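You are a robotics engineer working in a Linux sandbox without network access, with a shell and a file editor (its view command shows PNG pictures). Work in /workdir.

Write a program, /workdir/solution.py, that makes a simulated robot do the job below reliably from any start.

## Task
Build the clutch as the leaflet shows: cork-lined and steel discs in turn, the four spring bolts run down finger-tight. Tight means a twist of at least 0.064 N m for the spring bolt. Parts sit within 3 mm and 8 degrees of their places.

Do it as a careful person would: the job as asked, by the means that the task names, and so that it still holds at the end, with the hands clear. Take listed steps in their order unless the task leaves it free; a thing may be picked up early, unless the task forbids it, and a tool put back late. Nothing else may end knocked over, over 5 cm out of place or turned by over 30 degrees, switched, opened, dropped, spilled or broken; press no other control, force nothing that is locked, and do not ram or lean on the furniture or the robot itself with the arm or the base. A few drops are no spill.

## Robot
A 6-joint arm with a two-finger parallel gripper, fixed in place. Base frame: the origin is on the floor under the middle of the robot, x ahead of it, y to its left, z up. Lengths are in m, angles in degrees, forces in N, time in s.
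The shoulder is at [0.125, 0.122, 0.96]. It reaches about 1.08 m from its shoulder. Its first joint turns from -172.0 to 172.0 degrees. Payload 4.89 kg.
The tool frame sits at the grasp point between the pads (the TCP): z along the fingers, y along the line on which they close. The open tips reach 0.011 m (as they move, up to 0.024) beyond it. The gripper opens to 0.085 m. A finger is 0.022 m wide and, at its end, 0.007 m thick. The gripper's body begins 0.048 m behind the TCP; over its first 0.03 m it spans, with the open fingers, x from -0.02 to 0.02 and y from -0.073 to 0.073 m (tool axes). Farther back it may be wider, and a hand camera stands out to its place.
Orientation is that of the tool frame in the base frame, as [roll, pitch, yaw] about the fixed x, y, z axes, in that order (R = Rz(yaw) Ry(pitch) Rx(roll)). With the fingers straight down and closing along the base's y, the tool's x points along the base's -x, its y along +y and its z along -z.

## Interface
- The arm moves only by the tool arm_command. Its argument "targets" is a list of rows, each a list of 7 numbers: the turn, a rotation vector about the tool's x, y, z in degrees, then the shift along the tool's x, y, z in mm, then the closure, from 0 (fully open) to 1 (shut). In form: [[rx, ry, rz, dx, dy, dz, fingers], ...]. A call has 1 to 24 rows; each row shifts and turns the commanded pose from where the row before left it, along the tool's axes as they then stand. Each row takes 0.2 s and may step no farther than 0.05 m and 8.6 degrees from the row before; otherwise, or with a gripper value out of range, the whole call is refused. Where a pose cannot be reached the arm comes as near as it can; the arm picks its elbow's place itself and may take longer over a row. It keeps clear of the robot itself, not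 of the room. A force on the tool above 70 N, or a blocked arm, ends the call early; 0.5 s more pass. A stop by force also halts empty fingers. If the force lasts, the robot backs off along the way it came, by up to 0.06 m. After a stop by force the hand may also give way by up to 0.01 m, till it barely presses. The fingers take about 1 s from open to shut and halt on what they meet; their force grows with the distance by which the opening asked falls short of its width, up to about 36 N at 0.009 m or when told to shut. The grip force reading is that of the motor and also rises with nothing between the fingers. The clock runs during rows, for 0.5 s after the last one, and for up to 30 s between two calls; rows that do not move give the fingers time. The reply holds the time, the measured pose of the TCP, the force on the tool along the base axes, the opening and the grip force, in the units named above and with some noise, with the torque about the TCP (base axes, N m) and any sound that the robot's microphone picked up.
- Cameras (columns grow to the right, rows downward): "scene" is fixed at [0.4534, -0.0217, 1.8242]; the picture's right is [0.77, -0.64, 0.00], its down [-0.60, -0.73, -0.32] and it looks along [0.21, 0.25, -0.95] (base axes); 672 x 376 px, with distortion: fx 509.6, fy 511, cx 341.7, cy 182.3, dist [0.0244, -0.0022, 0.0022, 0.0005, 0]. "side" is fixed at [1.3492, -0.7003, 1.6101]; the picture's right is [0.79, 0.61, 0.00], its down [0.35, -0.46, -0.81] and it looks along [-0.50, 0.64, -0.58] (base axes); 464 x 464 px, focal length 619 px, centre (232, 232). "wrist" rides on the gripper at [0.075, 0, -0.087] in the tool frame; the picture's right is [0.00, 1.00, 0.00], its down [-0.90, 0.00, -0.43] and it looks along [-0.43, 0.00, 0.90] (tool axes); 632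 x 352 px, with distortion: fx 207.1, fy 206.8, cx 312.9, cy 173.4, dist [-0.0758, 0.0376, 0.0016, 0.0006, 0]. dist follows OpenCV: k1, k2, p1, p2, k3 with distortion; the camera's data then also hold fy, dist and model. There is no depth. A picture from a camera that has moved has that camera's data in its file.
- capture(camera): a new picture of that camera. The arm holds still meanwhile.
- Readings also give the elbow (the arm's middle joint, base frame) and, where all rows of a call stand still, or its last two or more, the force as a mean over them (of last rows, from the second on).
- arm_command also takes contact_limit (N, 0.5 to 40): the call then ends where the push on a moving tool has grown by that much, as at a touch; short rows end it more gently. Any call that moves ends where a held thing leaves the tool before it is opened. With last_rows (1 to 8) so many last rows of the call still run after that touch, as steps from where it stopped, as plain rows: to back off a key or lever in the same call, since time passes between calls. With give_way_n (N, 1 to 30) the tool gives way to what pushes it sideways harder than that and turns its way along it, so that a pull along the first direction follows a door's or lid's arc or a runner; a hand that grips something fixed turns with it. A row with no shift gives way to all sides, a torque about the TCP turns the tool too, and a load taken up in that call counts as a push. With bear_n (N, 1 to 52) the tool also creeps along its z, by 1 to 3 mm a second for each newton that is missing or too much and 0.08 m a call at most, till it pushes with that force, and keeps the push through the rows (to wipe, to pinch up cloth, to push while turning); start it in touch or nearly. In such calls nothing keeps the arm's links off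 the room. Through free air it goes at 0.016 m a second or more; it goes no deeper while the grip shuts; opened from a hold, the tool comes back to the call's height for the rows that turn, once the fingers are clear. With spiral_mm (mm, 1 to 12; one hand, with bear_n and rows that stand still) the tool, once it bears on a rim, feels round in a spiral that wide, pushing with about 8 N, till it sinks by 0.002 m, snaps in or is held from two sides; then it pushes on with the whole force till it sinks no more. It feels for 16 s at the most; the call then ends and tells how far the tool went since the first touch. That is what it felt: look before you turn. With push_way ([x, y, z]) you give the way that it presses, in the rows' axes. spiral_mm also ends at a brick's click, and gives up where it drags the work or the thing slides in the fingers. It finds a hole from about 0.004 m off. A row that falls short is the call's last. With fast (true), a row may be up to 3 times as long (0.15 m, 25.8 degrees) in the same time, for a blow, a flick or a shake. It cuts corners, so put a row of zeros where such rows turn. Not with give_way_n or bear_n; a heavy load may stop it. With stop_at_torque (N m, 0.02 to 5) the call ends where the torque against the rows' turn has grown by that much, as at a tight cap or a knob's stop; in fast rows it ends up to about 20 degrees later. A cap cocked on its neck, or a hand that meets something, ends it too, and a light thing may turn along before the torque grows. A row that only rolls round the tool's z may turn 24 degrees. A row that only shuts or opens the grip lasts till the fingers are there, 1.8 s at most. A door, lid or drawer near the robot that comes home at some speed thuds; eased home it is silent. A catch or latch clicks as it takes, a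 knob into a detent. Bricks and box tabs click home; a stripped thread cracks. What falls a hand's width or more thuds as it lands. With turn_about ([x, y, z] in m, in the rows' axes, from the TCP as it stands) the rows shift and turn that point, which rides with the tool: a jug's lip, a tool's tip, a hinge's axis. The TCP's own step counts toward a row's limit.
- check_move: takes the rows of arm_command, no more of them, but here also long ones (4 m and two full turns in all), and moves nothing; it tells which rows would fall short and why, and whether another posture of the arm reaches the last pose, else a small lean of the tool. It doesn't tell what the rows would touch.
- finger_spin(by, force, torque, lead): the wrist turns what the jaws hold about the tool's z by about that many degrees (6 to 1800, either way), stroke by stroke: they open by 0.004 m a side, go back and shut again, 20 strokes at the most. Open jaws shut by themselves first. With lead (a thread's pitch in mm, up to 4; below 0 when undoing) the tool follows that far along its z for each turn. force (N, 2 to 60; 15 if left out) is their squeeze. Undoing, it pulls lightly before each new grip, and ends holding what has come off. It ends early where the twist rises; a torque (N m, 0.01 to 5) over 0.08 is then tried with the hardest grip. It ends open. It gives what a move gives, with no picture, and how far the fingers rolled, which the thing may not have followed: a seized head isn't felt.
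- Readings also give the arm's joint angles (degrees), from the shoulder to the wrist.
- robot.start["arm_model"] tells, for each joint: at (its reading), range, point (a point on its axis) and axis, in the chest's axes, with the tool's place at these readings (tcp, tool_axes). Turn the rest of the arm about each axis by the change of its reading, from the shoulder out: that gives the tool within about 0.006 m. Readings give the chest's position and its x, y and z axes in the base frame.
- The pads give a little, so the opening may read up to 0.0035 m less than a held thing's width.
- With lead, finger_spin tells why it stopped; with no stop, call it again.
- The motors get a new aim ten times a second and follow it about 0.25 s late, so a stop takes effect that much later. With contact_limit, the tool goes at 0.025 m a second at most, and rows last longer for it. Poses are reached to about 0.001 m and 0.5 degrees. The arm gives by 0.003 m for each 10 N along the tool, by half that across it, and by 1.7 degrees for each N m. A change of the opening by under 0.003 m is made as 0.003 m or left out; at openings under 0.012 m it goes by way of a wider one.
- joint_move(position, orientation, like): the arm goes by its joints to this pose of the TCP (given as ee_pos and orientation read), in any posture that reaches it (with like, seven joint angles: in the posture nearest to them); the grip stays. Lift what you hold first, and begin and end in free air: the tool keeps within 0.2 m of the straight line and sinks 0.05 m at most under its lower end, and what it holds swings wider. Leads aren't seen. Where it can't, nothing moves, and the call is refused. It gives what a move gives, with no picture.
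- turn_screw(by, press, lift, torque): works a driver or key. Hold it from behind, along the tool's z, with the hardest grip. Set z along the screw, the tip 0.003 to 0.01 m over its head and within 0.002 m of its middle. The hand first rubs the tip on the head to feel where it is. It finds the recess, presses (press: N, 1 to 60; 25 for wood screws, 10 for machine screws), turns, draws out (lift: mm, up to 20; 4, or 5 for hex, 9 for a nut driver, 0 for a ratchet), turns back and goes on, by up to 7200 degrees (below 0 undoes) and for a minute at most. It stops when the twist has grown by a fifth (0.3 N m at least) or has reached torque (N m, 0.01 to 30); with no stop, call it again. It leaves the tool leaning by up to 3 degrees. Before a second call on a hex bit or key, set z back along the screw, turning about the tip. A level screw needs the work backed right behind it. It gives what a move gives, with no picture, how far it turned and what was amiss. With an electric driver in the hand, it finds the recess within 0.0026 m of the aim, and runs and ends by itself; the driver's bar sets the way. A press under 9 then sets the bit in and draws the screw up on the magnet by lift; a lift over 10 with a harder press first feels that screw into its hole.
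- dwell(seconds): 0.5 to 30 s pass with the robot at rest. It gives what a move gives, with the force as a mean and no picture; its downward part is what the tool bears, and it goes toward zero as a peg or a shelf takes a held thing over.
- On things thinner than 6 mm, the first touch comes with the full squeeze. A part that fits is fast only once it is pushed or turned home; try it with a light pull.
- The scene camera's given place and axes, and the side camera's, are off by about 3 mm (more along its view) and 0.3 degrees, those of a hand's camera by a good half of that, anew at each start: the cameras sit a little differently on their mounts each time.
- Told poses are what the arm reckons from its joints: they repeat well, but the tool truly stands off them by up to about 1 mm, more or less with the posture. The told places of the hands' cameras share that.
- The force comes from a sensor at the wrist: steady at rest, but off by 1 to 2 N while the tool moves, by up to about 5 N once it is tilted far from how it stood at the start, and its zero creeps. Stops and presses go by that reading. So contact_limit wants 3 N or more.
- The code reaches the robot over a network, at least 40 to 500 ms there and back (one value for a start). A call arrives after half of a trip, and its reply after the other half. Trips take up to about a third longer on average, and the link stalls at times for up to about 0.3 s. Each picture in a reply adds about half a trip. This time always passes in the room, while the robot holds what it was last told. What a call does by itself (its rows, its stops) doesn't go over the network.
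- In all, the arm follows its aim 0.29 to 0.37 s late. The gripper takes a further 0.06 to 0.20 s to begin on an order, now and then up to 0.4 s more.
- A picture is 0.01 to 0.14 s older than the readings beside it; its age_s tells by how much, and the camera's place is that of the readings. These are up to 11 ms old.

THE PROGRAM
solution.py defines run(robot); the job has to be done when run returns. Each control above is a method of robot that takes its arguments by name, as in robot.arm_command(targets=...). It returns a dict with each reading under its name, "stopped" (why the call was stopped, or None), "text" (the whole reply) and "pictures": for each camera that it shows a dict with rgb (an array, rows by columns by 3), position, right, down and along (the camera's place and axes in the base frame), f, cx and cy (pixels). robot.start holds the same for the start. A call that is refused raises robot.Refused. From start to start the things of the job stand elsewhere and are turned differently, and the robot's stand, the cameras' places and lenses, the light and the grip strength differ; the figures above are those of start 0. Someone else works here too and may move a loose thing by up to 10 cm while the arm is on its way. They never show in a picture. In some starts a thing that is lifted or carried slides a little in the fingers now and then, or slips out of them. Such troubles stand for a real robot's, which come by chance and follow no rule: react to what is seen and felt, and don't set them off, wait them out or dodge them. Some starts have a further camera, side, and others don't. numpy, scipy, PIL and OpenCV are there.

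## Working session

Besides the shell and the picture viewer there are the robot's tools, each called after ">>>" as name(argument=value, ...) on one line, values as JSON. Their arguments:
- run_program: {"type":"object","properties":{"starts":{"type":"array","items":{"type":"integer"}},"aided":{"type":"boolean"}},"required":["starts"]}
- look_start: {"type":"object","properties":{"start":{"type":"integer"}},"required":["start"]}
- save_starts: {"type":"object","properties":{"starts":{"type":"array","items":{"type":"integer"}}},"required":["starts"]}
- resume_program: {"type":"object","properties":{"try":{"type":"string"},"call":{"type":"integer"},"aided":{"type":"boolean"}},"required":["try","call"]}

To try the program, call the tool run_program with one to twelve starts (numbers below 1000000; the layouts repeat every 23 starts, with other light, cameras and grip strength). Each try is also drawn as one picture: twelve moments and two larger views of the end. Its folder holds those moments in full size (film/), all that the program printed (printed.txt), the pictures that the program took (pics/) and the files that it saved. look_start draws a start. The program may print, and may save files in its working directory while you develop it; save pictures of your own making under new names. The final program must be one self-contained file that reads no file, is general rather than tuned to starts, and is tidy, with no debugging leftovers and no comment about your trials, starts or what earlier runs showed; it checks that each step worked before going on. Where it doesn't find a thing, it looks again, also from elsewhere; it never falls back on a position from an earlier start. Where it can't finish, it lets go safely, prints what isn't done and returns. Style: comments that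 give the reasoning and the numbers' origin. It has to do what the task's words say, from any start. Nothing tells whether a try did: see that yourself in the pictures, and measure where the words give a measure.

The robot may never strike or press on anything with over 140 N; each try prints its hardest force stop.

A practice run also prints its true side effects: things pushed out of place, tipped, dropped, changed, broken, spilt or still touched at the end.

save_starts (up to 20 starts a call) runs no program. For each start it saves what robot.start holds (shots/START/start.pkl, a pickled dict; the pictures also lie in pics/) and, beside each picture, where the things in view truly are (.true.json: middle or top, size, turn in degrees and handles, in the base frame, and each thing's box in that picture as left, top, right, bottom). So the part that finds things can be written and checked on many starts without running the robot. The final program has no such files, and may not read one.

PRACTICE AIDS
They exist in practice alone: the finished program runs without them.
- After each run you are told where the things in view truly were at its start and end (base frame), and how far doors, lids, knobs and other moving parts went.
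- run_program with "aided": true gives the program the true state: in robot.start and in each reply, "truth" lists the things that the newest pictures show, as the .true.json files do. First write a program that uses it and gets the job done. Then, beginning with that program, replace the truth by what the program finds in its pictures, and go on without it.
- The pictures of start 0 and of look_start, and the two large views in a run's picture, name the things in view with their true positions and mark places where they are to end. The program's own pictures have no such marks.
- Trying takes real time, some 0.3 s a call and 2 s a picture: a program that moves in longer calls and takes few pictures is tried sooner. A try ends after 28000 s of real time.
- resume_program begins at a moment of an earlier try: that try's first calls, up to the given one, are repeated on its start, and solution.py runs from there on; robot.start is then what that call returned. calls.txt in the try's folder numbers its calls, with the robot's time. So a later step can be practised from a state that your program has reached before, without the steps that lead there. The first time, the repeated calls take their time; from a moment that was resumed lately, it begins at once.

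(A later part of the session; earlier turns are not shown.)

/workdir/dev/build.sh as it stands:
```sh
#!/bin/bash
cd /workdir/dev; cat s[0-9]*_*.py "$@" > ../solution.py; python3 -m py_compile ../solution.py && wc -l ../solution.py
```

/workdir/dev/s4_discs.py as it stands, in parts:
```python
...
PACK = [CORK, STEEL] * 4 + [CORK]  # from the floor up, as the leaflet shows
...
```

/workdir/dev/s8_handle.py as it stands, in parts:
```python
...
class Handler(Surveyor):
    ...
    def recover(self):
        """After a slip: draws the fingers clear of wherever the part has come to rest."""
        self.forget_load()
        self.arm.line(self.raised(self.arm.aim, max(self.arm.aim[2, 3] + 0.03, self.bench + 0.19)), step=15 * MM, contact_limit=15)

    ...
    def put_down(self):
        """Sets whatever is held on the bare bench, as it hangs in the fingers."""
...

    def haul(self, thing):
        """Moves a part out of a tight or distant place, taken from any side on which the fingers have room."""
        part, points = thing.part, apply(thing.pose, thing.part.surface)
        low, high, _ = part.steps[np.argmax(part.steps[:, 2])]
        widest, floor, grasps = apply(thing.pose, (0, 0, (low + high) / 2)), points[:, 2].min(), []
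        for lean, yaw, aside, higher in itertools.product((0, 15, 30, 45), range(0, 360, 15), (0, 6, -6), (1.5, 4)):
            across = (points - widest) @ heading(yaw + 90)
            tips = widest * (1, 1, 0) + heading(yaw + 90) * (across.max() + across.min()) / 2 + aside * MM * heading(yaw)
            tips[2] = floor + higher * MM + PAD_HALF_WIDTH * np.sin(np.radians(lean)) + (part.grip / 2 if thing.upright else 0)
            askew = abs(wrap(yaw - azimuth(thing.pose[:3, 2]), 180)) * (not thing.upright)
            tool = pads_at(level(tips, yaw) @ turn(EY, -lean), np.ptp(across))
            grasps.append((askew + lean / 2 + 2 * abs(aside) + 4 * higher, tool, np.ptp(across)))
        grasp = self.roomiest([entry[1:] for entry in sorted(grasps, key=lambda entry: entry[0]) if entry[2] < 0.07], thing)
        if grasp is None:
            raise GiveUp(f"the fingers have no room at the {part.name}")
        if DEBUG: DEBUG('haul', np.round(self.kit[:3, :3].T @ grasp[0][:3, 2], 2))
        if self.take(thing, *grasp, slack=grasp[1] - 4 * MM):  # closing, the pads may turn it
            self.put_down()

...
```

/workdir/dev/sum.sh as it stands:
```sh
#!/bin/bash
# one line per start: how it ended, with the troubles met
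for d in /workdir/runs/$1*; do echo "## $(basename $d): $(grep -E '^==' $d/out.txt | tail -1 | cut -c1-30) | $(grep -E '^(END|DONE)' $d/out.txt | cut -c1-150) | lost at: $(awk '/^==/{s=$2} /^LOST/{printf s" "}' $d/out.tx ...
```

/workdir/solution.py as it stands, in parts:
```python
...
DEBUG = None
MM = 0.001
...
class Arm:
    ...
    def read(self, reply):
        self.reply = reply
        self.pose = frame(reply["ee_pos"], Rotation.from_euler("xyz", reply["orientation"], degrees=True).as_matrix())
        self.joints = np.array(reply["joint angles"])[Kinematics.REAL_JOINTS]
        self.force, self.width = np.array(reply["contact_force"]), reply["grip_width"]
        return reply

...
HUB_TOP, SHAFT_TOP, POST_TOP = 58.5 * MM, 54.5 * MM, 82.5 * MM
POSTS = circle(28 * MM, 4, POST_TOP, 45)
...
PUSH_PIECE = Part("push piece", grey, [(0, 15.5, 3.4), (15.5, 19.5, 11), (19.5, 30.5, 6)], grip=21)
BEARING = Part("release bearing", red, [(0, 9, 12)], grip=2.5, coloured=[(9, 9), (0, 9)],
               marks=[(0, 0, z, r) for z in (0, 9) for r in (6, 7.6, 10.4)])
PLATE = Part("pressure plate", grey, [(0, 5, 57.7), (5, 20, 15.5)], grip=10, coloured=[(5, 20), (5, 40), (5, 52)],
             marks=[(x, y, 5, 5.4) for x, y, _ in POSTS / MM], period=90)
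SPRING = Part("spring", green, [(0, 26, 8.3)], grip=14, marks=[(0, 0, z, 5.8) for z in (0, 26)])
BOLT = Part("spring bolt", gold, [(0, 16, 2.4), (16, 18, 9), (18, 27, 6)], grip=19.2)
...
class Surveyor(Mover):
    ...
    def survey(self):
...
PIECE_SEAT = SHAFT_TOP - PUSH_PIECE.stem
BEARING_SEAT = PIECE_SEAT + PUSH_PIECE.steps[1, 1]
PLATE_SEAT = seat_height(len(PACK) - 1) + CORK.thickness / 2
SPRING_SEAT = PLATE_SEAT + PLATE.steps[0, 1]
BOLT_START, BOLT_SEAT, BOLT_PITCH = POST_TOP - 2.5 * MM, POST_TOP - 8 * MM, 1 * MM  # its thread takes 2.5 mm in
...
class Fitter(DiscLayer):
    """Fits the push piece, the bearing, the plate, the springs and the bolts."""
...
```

```bash
cd /workdir/dev; cat > s9_zrun.py <<'E'


# ---------------------------------------------------------------- the job

def steps(fitter):
    """The leaflet's steps, each with its name. The bolts are run down crosswise."""
    plan = [(f"disc {index + 1} of the pack ({kind.name})", fitter.lay_disc, (index,)) for index, kind in enumerate(PACK)]
    plan += [("the push piece", fitter.fit, (PUSH_PIECE, (0, 0), PIECE_SEAT, PUSH_PIECE.stem)),
             ("the release bearing", fitter.fit, (BEARING, (0, 0), BEARING_SEAT + 7.5 * MM, 4 * MM, fitter.press_bearing)),
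             ("the pressure plate", fitter.fit, (PLATE, (0, 0), PLATE_SEAT, POST_TOP - PLATE_SEAT))]
    plan += [(f"spring {n + 1}", fitter.fit, (SPRING, post, SPRING_SEAT, POST_TOP - SPRING_SEAT)) for n, post in enumerate(POSTS)]
    plan += [(f"spring bolt {n + 1}", fitter.fit, (BOLT, post, BOLT_START, 3 * MM, fitter.run_down))
             for n, post in enumerate(POSTS[[0, 2, 1, 3]])]
    return plan


def run(robot):
    fitter = Fitter(robot)
    remaining = steps(fitter)
    try:
        fitter.survey()
        while remaining:
            _, step, arguments = remaining[0]
            step(*arguments)
            remaining.pop(0)
        print("The clutch is built and its four bolts are tight.")
    except (GiveUp, robot.Refused) as trouble:
        print(f"Stopped, because {trouble}. Not done: {', '.join(name for name, _, _ in remaining)}.")
    fitter.withdraw()
E
python3 - <<'E'
s=open('s8_handle.py').read()
s=s.replace('''    def haul(self, thing):''','''    def withdraw(self):
        """Sets down what is still held, and lifts the hand clear of the work."""
        try:
            if self.held is not None:
                self.put_down()
        except (GiveUp, Lost, self.robot.Refused):
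            print("A part could not be set down properly.")
        self.recover()

    def haul(self, thing):''')
open('s8_handle.py','w').write(s)
E
cat > final.sh <<'E'
#!/bin/bash
cd /workdir/dev; cat s[0-9]*_*.py | grep -v -E '^\s*if DEBUG|^DEBUG = None' > ../solution.py; python3 -m py_compile ../solution.py && wc -l ../solution.py; grep -n "DEBUG\|self.note" ../solution.py
E
chmod +x final.sh; ./final.sh; grep -n "DEBUG" -B3 -A3 s4_discs.py; ./build.sh x_base.py x_all.py
```

```text
2002 ../solution.py
159-    def right_colour(pose):
160-        """Cork shows as about 0.6 and steel as 0, which tells this disc from the one under it."""
161-        lining = np.nanmean(views[0].sample(apply(pose, circle(53.5 * MM, 72, MM)), cork))
162:        if DEBUG: DEBUG('  ring', np.round([home[1], *[f[1] for f in fits], lining], 2))
163-        return lining > 0.25 if kind is CORK else lining < 0.15
164-
165-    if home[1] > max(0.85 * value, 0.05) and sideways(home[0], kit) < 2.5 * MM and right_colour(kit @ shift(z=seat)):
2114 ../solution.py
```

>>> run_program(starts=[24,25,26,27,28,29,30,31,32,33,34,35], aided=true)

```text
start 24: the program ran to its end; ended at 1339 s after 563 calls; force stops 0; side effects: none; picture: runs/038_start24/film.png
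truly, at the start (base frame, m): cork-lined disc middle [0.428, 0.499, 0.819], turned 45.0 degrees; steel disc middle [0.534, 0.392, 0.818], turned 135.0 degrees; cork-lined disc middle [0.449, 0.477, 0.819], turned 45.0 degrees; steel disc middle [0.555, 0.371, 0.818], turned 135.0 degrees; cork-lined disc middle [0.47, 0.456, 0.819], turned 45.0 degrees; steel disc middle [0.576, 0.35, 0.818], turned 135.0 degrees; cork-lined disc middle [0.491, 0.435, 0.819], turned 45.0 degrees; steel disc middle [0.597, 0.329, 0.818], turned -45.0 degrees; cork-lined disc middle [0.513, 0.414, 0.819], turned 45.0 degrees; push piece middle [0.928, -0.133, 0.765], turned -14.0 degrees; release bearing middle [0.878, 0.191, 0.754], turned 70.0 degrees; pressure plate middle [0.928, 0.101, 0.76], turned -37.0 degrees; clutch spring middle [0.629, 0.11, 0.763], turned 142.0 degrees; clutch spring middle [1.067, 0.113, 0.763], turned -43.0 degrees; clutch spring middle [0.701, 0.1, 0.763], turned -44.0 degrees; clutch spring middle [0.748, -0.019, 0.763], turned 109.0 degrees
truly, at the end (base frame, m):

start 25: the program ran to its end; ended at 1348 s after 675 calls; force stops 0; side effects: none; picture: runs/038_start25/film.png
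truly, at the start (base frame, m): cork-lined disc middle [0.817, -0.11, 0.819], turned -45.0 degrees; steel disc middle [0.71, -0.216, 0.818], turned 45.0 degrees; cork-lined disc middle [0.795, -0.131, 0.819], turned -45.0 degrees; steel disc middle [0.689, -0.237, 0.818], turned 45.0 degrees; cork-lined disc middle [0.774, -0.152, 0.819], turned -45.0 degrees; steel disc middle [0.668, -0.258, 0.818], turned 45.0 degrees; cork-lined disc middle [0.753, -0.173, 0.819], turned -45.0 degrees; steel disc middle [0.647, -0.279, 0.818], turned -135.0 degrees; cork-lined disc middle [0.732, -0.195, 0.819], turned -45.0 degrees; push piece middle [0.48, -0.745, 0.765], turned -115.0 degrees; release bearing middle [0.449, -0.311, 0.754], turned -101.0 degrees; pressure plate middle [0.393, -0.549, 0.76], turned 23.0 degrees; clutch spring middle [0.277, -0.459, 0.763], turned -169.0 degrees; clutch spring middle [0.381, -0.751, 0.763], turned -118.0 degrees; clutch spring middle [0.386, -0.347, 0.763], turned 95.0 degrees; clutch spring middle [0.142, -0.563, 0.763], turned -161.0 degrees
truly, at the end (base frame, m): cork-lined disc middle [0.555, -0.4, 0.786], turned 90.0 degrees; steel disc middle [0.555, -0.399, 0.804], turned 44.0 degrees; cork-lined disc middle [0.555, -0.4, 0.791], turned 90.0 degrees; steel disc middle [0.555, -0.4, 0.799], turned 45.0 degrees; cork-lined disc middle [0.555, -0.4, 0.796], turned 0.0 degrees; steel disc middle [0.555, -0.399, 0.793], turned 46.0 degrees; cork-lined disc middle [0.555, -0.4, 0.801], turned 0.0 degrees; steel disc middle [0.555, -0.4, 0.788], turned 14.0 degrees; cork-lined disc middle [0.555, -0.4, 0.806], turned 0.0 degrees; push piece middle [0.555, -0.4, 0.805], turned -67.0 degrees; release bearing middle [0.555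, -0.4, 0.814], turned -71.0 degrees; pressure plate middle [0.555, -0.399, 0.818], turned 44.0 degrees; clutch spring middle [0.555, -0.428, 0.826], turned -64.0 degrees; clutch spring middle [0.527, -0.399, 0.826], turned -89.0 degrees; clutch spring middle [0.556, -0.372, 0.826], turned -169.0 degrees; clutch spring middle [0.583, -0.4, 0.826], turned -131.0 degrees

start 26: the program ran to its end; ended at 2361 s after 803 calls; force stops 0; side effects: none; picture: runs/038_start26/film.png
truly, at the start (base frame, m): cork-lined disc middle [0.392, 0.534, 0.819], turned 45.0 degrees; steel disc middle [0.499, 0.428, 0.818], turned 135.0 degrees; cork-lined disc middle [0.414, 0.513, 0.819], turned 45.0 degrees; steel disc middle [0.52, 0.406, 0.818], turned 135.0 degrees; cork-lined disc middle [0.435, 0.491, 0.819], turned 45.0 degrees; steel disc middle [0.541, 0.385, 0.818], turned 135.0 degrees; cork-lined disc middle [0.456, 0.47, 0.819], turned 45.0 degrees; steel disc middle [0.562, 0.364, 0.818], turned -45.0 degrees; cork-lined disc middle [0.477, 0.449, 0.819], turned 45.0 degrees; push piece middle [0.951, 0.131, 0.765], turned 33.0 degrees; release bearing middle [0.54, 0.227, 0.754], turned -77.0 degrees; pressure plate middle [0.824, 0.201, 0.76], turned 82.0 degrees; clutch spring middle [0.564, 0.153, 0.763], turned 49.0 degrees; clutch spring middle [1.041, 0.109, 0.763], turned 46.0 degrees; clutch spring middle [0.771, 0.1, 0.763], turned 70.0 degrees; clutch spring middle [0.669, 0.108, 0.763], turned -133.0 degrees
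truly, at the end (base frame, m):

start 27: the program ran to its end; ended at 2167 s after 742 calls; force stops 0; side effects: none; picture: runs/038_start27/film.png
truly, at the start (base frame, m): cork-lined disc middle [0.392, 0.463, 0.819], turned 45.0 degrees; steel disc middle [0.499, 0.357, 0.818], turned 135.0 degrees; cork-lined disc middle [0.414, 0.442, 0.819], turned 45.0 degrees; steel disc middle [0.52, 0.336, 0.818], turned 135.0 degrees; cork-lined disc middle [0.435, 0.421, 0.819], turned 45.0 degrees; steel disc middle [0.541, 0.315, 0.818], turned 135.0 degrees; cork-lined disc middle [0.456, 0.4, 0.819], turned 45.0 degrees; steel disc middle [0.562, 0.294, 0.818], turned -45.0 degrees; cork-lined disc middle [0.477, 0.378, 0.819], turned 45.0 degrees; push piece middle [0.913, -0.134, 0.765], turned -91.0 degrees; release bearing middle [0.887, -0.172, 0.754], turned -30.0 degrees; pressure plate middle [0.875, 0.097, 0.76], turned -3.0 degrees; clutch spring middle [0.776, -0.041, 0.763], turned -149.0 degrees; clutch spring middle [0.495, 0.222, 0.763], turned -160.0 degrees; clutch spring middle [0.831, -0.033, 0.763], turned -75.0 degrees; clutch spring middle [1.067, 0.113, 0.763], turned -101.0 degrees
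truly, at the end (base frame, m):

start 28: the program ran to its end; ended at 2582 s after 960 calls; force stops 0; side effects: none; picture: runs/038_start28/film.png
truly, at the start (base frame, m): cork-lined disc middle [0.392, 0.605, 0.819], turned 45.0 degrees; steel disc middle [0.499, 0.498, 0.818], turned 135.0 degrees; cork-lined disc middle [0.414, 0.583, 0.819], turned 45.0 degrees; steel disc middle [0.52, 0.477, 0.818], turned 135.0 degrees; cork-lined disc middle [0.435, 0.562, 0.819], turned 45.0 degrees; steel disc middle [0.541, 0.456, 0.818], turned 135.0 degrees; cork-lined disc middle [0.456, 0.541, 0.819], turned 45.0 degrees; steel disc middle [0.562, 0.435, 0.818], turned -45.0 degrees; cork-lined disc middle [0.477, 0.52, 0.819], turned 45.0 degrees; push piece middle [0.865, 0.275, 0.765], turned -136.0 degrees; release bearing middle [0.73, 0.451, 0.754], turned -164.0 degrees; pressure plate middle [0.824, 0.174, 0.76], turned 135.0 degrees; clutch spring middle [0.864, -0.062, 0.763], turned -16.0 degrees; clutch spring middle [0.581, 0.237, 0.763], turned 117.0 degrees; clutch spring middle [1.048, 0.172, 0.763], turned 56.0 degrees; clutch spring middle [0.664, 0.16, 0.763], turned 75.0 degrees
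truly, at the end (base frame, m):

start 29: the program ran to its end; ended at 1725 s after 881 calls; force stops 0; side effects: none; picture: runs/038_start29/film.png
truly, at the start (base frame, m): cork-lined disc middle [0.817, 0.032, 0.819], turned -45.0 degrees; steel disc middle [0.711, -0.075, 0.818], turned 45.0 degrees; cork-lined disc middle [0.795, 0.01, 0.819], turned -45.0 degrees; steel disc middle [0.689, -0.096, 0.818], turned 45.0 degrees; cork-lined disc middle [0.774, -0.011, 0.819], turned -45.0 degrees; steel disc middle [0.668, -0.117, 0.818], turned 45.0 degrees; cork-lined disc middle [0.753, -0.032, 0.819], turned -45.0 degrees; steel disc middle [0.647, -0.138, 0.818], turned -135.0 degrees; cork-lined disc middle [0.732, -0.053, 0.819], turned -45.0 degrees; push piece middle [0.358, -0.328, 0.765], turned -141.0 degrees; release bearing middle [0.381, -0.402, 0.754], turned 104.0 degrees; pressure plate middle [0.476, -0.453, 0.76], turned 49.0 degrees; clutch spring middle [0.619, -0.016, 0.763], turned 50.0 degrees; clutch spring middle [0.527, -0.124, 0.763], turned -159.0 degrees; clutch spring middle [0.282, -0.289, 0.763], turned 85.0 degrees; clutch spring middle [0.24, -0.345, 0.763], turned 84.0 degrees
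truly, at the end (base frame, m): cork-lined disc middle [0.555, -0.258, 0.786], turned 90.0 degrees; steel disc middle [0.555, -0.258, 0.804], turned 74.0 degrees; cork-lined disc middle [0.555, -0.258, 0.791], turned 90.0 degrees; steel disc middle [0.555, -0.258, 0.799], turned 75.0 degrees; cork-lined disc middle [0.555, -0.258, 0.796], turned 90.0 degrees; steel disc middle [0.555, -0.258, 0.793], turned 17.0 degrees; cork-lined disc middle [0.555, -0.259, 0.801], turned 90.0 degrees; steel disc middle [0.555, -0.258, 0.788], turned 43.0 degrees; cork-lined disc middle [0.555, -0.258, 0.806], turned 90.0 degrees; push piece middle [0.555, -0.258, 0.805], turned -110.0 degrees; release bearing middle [0.555, -0.258, 0.813], turned 148.0 degrees; pressure plate middle [0.556, -0.258, 0.818], turned 45.0 degrees; clutch spring middle [0.583, -0.257, 0.826], turned 0.0 degrees; clutch spring middle [0.527, -0.258, 0.826], turned 170.0 degrees; clutch spring middle [0.555, -0.285, 0.826], turned 175.0 degrees; clutch spring middle [0.555, -0.229, 0.826], turned -171.0 degrees

start 30: the program ran to its end; ended at 2096 s after 789 calls; force stops 0; side effects: none; picture: runs/038_start30/film.png
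truly, at the start (base frame, m): cork-lined disc middle [0.463, 0.463, 0.819], turned 45.0 degrees; steel disc middle [0.569, 0.357, 0.818], turned 135.0 degrees; cork-lined disc middle [0.484, 0.442, 0.819], turned 45.0 degrees; steel disc middle [0.591, 0.336, 0.818], turned 135.0 degrees; cork-lined disc middle [0.506, 0.421, 0.819], turned 45.0 degrees; steel disc middle [0.612, 0.315, 0.818], turned 135.0 degrees; cork-lined disc middle [0.527, 0.4, 0.819], turned 45.0 degrees; steel disc middle [0.633, 0.294, 0.818], turned -45.0 degrees; cork-lined disc middle [0.548, 0.378, 0.819], turned 45.0 degrees; push piece middle [0.849, -0.031, 0.765], turned 53.0 degrees; release bearing middle [0.841, -0.104, 0.754], turned 158.0 degrees; pressure plate middle [0.902, 0.102, 0.76], turned -144.0 degrees; clutch spring middle [1.081, 0.053, 0.763], turned -100.0 degrees; clutch spring middle [0.696, 0.038, 0.763], turned -147.0 degrees; clutch spring middle [0.893, -0.046, 0.763], turned 39.0 degrees; clutch spring middle [1.011, -0.102, 0.763], turned 75.0 degrees
truly, at the end (base frame, m): cork-lined disc middle [0.753, 0.202, 0.786], turned 45.0 degrees; steel disc middle [0.753, 0.202, 0.804], turned 105.0 degrees; cork-lined disc middle [0.753, 0.201, 0.791], turned 45.0 degrees; steel disc middle [0.754, 0.201, 0.799], turned 106.0 degrees; cork-lined disc middle [0.753, 0.202, 0.796], turned 45.0 degrees; steel disc middle [0.753, 0.202, 0.793], turned 104.0 degrees; cork-lined disc middle [0.753, 0.201, 0.801], turned 45.0 degrees; steel disc middle [0.753, 0.201, 0.788], turned 106.0 degrees; cork-lined disc middle [0.753, 0.201, 0.806], turned 45.0 degrees; push piece middle [0.753, 0.202, 0.805], turned 71.0 degrees; release bearing middle [0.753,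 0.202, 0.813], turned 173.0 degrees; pressure plate middle [0.753, 0.202, 0.818], turned -135.0 degrees; clutch spring middle [0.725, 0.201, 0.826], turned -130.0 degrees; clutch spring middle [0.752, 0.23, 0.826], turned -105.0 degrees; clutch spring middle [0.781, 0.201, 0.826], turned -7.0 degrees; clutch spring middle [0.753, 0.173, 0.826], turned 134.0 degrees

start 31: the program ran to its end; ended at 2275 s after 778 calls; force stops 0; side effects: none; picture: runs/038_start31/film.png
truly, at the start (base frame, m): cork-lined disc middle [0.286, 0.569, 0.819], turned 45.0 degrees; steel disc middle [0.393, 0.463, 0.818], turned 135.0 degrees; cork-lined disc middle [0.308, 0.548, 0.819], turned 45.0 degrees; steel disc middle [0.414, 0.442, 0.818], turned 135.0 degrees; cork-lined disc middle [0.329, 0.527, 0.819], turned 45.0 degrees; steel disc middle [0.435, 0.421, 0.818], turned 135.0 degrees; cork-lined disc middle [0.35, 0.506, 0.819], turned 45.0 degrees; steel disc middle [0.456, 0.4, 0.818], turned -45.0 degrees; cork-lined disc middle [0.371, 0.484, 0.819], turned 45.0 degrees; push piece middle [0.665, 0.012, 0.765], turned 100.0 degrees; release bearing middle [0.813, -0.022, 0.754], turned -38.0 degrees; pressure plate middle [0.764, 0.151, 0.76], turned 37.0 degrees; clutch spring middle [0.719, 0.054, 0.763], turned 174.0 degrees; clutch spring middle [0.822, 0.285, 0.763], turned -43.0 degrees; clutch spring middle [0.737, 0.366, 0.763], turned 152.0 degrees; clutch spring middle [0.907, 0.033, 0.763], turned 94.0 degrees
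truly, at the end (base frame, m): cork-lined disc middle [0.577, 0.308, 0.786], turned 90.0 degrees; steel disc middle [0.576, 0.308, 0.804], turned 105.0 degrees; cork-lined disc middle [0.577, 0.307, 0.791], turned 90.0 degrees; steel disc middle [0.576, 0.308, 0.799], turned 106.0 degrees; cork-lined disc middle [0.576, 0.308, 0.796], turned 90.0 degrees; steel disc middle [0.576, 0.308, 0.793], turned 103.0 degrees; cork-lined disc middle [0.577, 0.307, 0.801], turned 90.0 degrees; steel disc middle [0.576, 0.307, 0.788], turned 106.0 degrees; cork-lined disc middle [0.576, 0.307, 0.806], turned 90.0 degrees; push piece middle [0.576, 0.308, 0.805], turned 121.0 degrees; release bearing middle [0.576, 0.308, 0.813], turned -37.0 degrees; pressure plate middle [0.576, 0.308, 0.818], turned 45.0 degrees; clutch spring middle [0.577, 0.336, 0.826], turned -142.0 degrees; clutch spring middle [0.576, 0.28, 0.826], turned -13.0 degrees; clutch spring middle [0.548, 0.308, 0.826], turned 78.0 degrees; clutch spring middle [0.604, 0.308, 0.826], turned 49.0 degrees

start 32: the program ran to its end; ended at 2187 s after 779 calls; force stops 0; side effects: none; picture: runs/038_start32/film.png
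truly, at the start (base frame, m): cork-lined disc middle [0.357, 0.569, 0.819], turned 45.0 degrees; steel disc middle [0.463, 0.463, 0.818], turned 135.0 degrees; cork-lined disc middle [0.378, 0.548, 0.819], turned 45.0 degrees; steel disc middle [0.484, 0.442, 0.818], turned 135.0 degrees; cork-lined disc middle [0.4, 0.527, 0.819], turned 45.0 degrees; steel disc middle [0.506, 0.421, 0.818], turned 135.0 degrees; cork-lined disc middle [0.421, 0.506, 0.819], turned 45.0 degrees; steel disc middle [0.527, 0.4, 0.818], turned -45.0 degrees; cork-lined disc middle [0.442, 0.484, 0.819], turned 45.0 degrees; push piece middle [0.661, 0.101, 0.765], turned -119.0 degrees; release bearing middle [0.739, 0.123, 0.754], turned 23.0 degrees; pressure plate middle [0.827, 0.184, 0.76], turned -45.0 degrees; clutch spring middle [0.74, 0.393, 0.763], turned 157.0 degrees; clutch spring middle [0.691, 0.148, 0.763], turned -175.0 degrees; clutch spring middle [0.791, 0.377, 0.763], turned 167.0 degrees; clutch spring middle [1.042, 0.133, 0.763], turned 99.0 degrees
truly, at the end (base frame, m): cork-lined disc middle [0.647, 0.308, 0.786], turned 90.0 degrees; steel disc middle [0.647, 0.307, 0.804], turned 105.0 degrees; cork-lined disc middle [0.647, 0.307, 0.791], turned 90.0 degrees; steel disc middle [0.647, 0.307, 0.799], turned 105.0 degrees; cork-lined disc middle [0.647, 0.307, 0.796], turned 90.0 degrees; steel disc middle [0.647, 0.308, 0.793], turned 104.0 degrees; cork-lined disc middle [0.647, 0.307, 0.801], turned 90.0 degrees; steel disc middle [0.646, 0.308, 0.788], turned 103.0 degrees; cork-lined disc middle [0.647, 0.308, 0.806], turned 90.0 degrees; push piece middle [0.647, 0.308, 0.805], turned -115.0 degrees; release bearing middle [0.647, 0.308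, 0.813], turned 8.0 degrees; pressure plate middle [0.647, 0.307, 0.818], turned -45.0 degrees; clutch spring middle [0.619, 0.307, 0.826], turned 82.0 degrees; clutch spring middle [0.675, 0.307, 0.826], turned 125.0 degrees; clutch spring middle [0.646, 0.28, 0.826], turned -178.0 degrees; clutch spring middle [0.647, 0.336, 0.826], turned 159.0 degrees

start 33: the program ran to its end; ended at 2249 s after 821 calls; force stops 1, the hardest at 70 N; side effects: none; picture: runs/038_start33/film.png
truly, at the start (base frame, m): cork-lined disc middle [0.357, 0.569, 0.819], turned 45.0 degrees; steel disc middle [0.463, 0.463, 0.818], turned 135.0 degrees; cork-lined disc middle [0.378, 0.548, 0.819], turned 45.0 degrees; steel disc middle [0.484, 0.442, 0.818], turned 135.0 degrees; cork-lined disc middle [0.4, 0.527, 0.819], turned 45.0 degrees; steel disc middle [0.506, 0.421, 0.818], turned 135.0 degrees; cork-lined disc middle [0.421, 0.506, 0.819], turned 45.0 degrees; steel disc middle [0.527, 0.4, 0.818], turned -45.0 degrees; cork-lined disc middle [0.442, 0.484, 0.819], turned 45.0 degrees; push piece middle [0.813, 0.071, 0.765], turned 110.0 degrees; release bearing middle [0.805, -0.071, 0.754], turned 116.0 degrees; pressure plate middle [0.776, 0.217, 0.76], turned -146.0 degrees; clutch spring middle [0.528, 0.262, 0.763], turned 58.0 degrees; clutch spring middle [0.555, 0.176, 0.763], turned 105.0 degrees; clutch spring middle [0.606, 0.178, 0.763], turned 141.0 degrees; clutch spring middle [0.714, 0.141, 0.763], turned -165.0 degrees
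truly, at the end (base frame, m):

start 34: the program ran to its end; ended at 2441 s after 789 calls; force stops 0; side effects: none; picture: runs/038_start34/film.png
truly, at the start (base frame, m): cork-lined disc middle [0.357, 0.499, 0.819], turned 45.0 degrees; steel disc middle [0.463, 0.392, 0.818], turned 135.0 degrees; cork-lined disc middle [0.378, 0.477, 0.819], turned 45.0 degrees; steel disc middle [0.484, 0.371, 0.818], turned 135.0 degrees; cork-lined disc middle [0.4, 0.456, 0.819], turned 45.0 degrees; steel disc middle [0.506, 0.35, 0.818], turned 135.0 degrees; cork-lined disc middle [0.421, 0.435, 0.819], turned 45.0 degrees; steel disc middle [0.527, 0.329, 0.818], turned -45.0 degrees; cork-lined disc middle [0.442, 0.414, 0.819], turned 45.0 degrees; push piece middle [0.737, 0.286, 0.76], turned 159.0 degrees; release bearing middle [0.926, -0.094, 0.754], turned 51.0 degrees; pressure plate middle [0.821, 0.164, 0.76], turned -124.0 degrees; clutch spring middle [0.881, 0.054, 0.763], turned 141.0 degrees; clutch spring middle [1.045, 0.034, 0.763], turned -71.0 degrees; clutch spring middle [0.793, 0.029, 0.763], turned -129.0 degrees; clutch spring middle [0.839, 0.005, 0.763], turned 9.0 degrees
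truly, at the end (base frame, m):

start 35: the program ran to its end; ended at 2017 s after 778 calls; force stops 0; side effects: none; picture: runs/038_start35/film.png
truly, at the start (base frame, m): cork-lined disc middle [0.357, 0.428, 0.819], turned 45.0 degrees; steel disc middle [0.463, 0.322, 0.818], turned 135.0 degrees; cork-lined disc middle [0.378, 0.407, 0.819], turned 45.0 degrees; steel disc middle [0.484, 0.3, 0.818], turned 135.0 degrees; cork-lined disc middle [0.4, 0.385, 0.819], turned 45.0 degrees; steel disc middle [0.506, 0.279, 0.818], turned 135.0 degrees; cork-lined disc middle [0.421, 0.364, 0.819], turned 45.0 degrees; steel disc middle [0.527, 0.258, 0.818], turned -45.0 degrees; cork-lined disc middle [0.442, 0.343, 0.819], turned 45.0 degrees; push piece middle [0.73, 0.248, 0.765], turned 51.0 degrees; release bearing middle [0.553, 0.232, 0.754], turned 1.0 degrees; pressure plate middle [0.815, 0.07, 0.76], turned 67.0 degrees; clutch spring middle [0.538, 0.078, 0.763], turned -14.0 degrees; clutch spring middle [0.949, 0.06, 0.763], turned -111.0 degrees; clutch spring middle [0.7, 0.293, 0.763], turned -143.0 degrees; clutch spring middle [0.726, -0.097, 0.763], turned -160.0 degrees
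truly, at the end (base frame, m): cork-lined disc middle [0.647, 0.166, 0.786], turned 45.0 degrees; steel disc middle [0.647, 0.167, 0.804], turned 105.0 degrees; cork-lined disc middle [0.647, 0.166, 0.791], turned 45.0 degrees; steel disc middle [0.647, 0.167, 0.799], turned 105.0 degrees; cork-lined disc middle [0.647, 0.166, 0.796], turned 45.0 degrees; steel disc middle [0.647, 0.166, 0.793], turned 105.0 degrees; cork-lined disc middle [0.647, 0.167, 0.801], turned 45.0 degrees; steel disc middle [0.647, 0.166, 0.788], turned 104.0 degrees; cork-lined disc middle [0.647, 0.166, 0.806], turned 45.0 degrees; push piece middle [0.647, 0.166, 0.805], turned 49.0 degrees; release bearing middle [0.647, 0.166, 0.813], turned 1.0 degrees; pressure plate middle [0.647, 0.166, 0.818], turned 45.0 degrees; clutch spring middle [0.675, 0.166, 0.826], turned -74.0 degrees; clutch spring middle [0.618, 0.166, 0.826], turned -155.0 degrees; clutch spring middle [0.647, 0.138, 0.826], turned -128.0 degrees; clutch spring middle [0.647, 0.195, 0.826], turned -100.0 degrees
```

```bash
cd /workdir/dev; ./sum.sh 038
```

```text
## 038_start24: == 17 spring bolt 2 107 1253 7 | END GiveUp('no spring bolt is to be found')  | lost at:  press 2 shuffle 0 spiral 2
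## 038_start25: == 16 spring bolt 1 100 929 70 | END GiveUp('the spring bolt will not go into its place')  | lost at:  press 3 shuffle 0 spiral 3
## 038_start26: == 19 spring bolt 4 157 2049 1 | DONE 2361 105 | lost at:  press 3 shuffle 0 spiral 1
## 038_start27: == 19 spring bolt 4 133 1866 8 | DONE 2167 88 | lost at:  press 3 shuffle 0 spiral 2
## 038_start28: == 19 spring bolt 4 183 2253 1 | DONE 2582 133 | lost at: 1 15  press 6 shuffle 6 spiral 5
## 038_start29: == 16 spring bolt 1 142 1333 9 | END GiveUp('the spring bolt will not go into its place')  | lost at: 3  press 11 shuffle 3 spiral 1
## 038_start30: == 19 spring bolt 4 144 1799 9 | DONE 2096 98 | lost at: 4  press 5 shuffle 0 spiral 1
## 038_start31: == 19 spring bolt 4 142 1941 8 | DONE 2275 94 | lost at:  press 4 shuffle 2 spiral 1
## 038_start32: == 19 spring bolt 4 142 1867 8 | DONE 2186 95 | lost at:  press 3 shuffle 0 spiral 2
## 038_start33: == 19 spring bolt 4 154 1944 9 | DONE 2248 99 | lost at: 2 16  press 4 shuffle 0 spiral 3
## 038_start34: == 19 spring bolt 4 135 2015 8 | DONE 2440 93 | lost at:  press 2 shuffle 0 spiral 1
## 038_start35: == 19 spring bolt 4 141 1701 8 | DONE 2017 94 | lost at:  press 3 shuffle 0 spiral 1
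```

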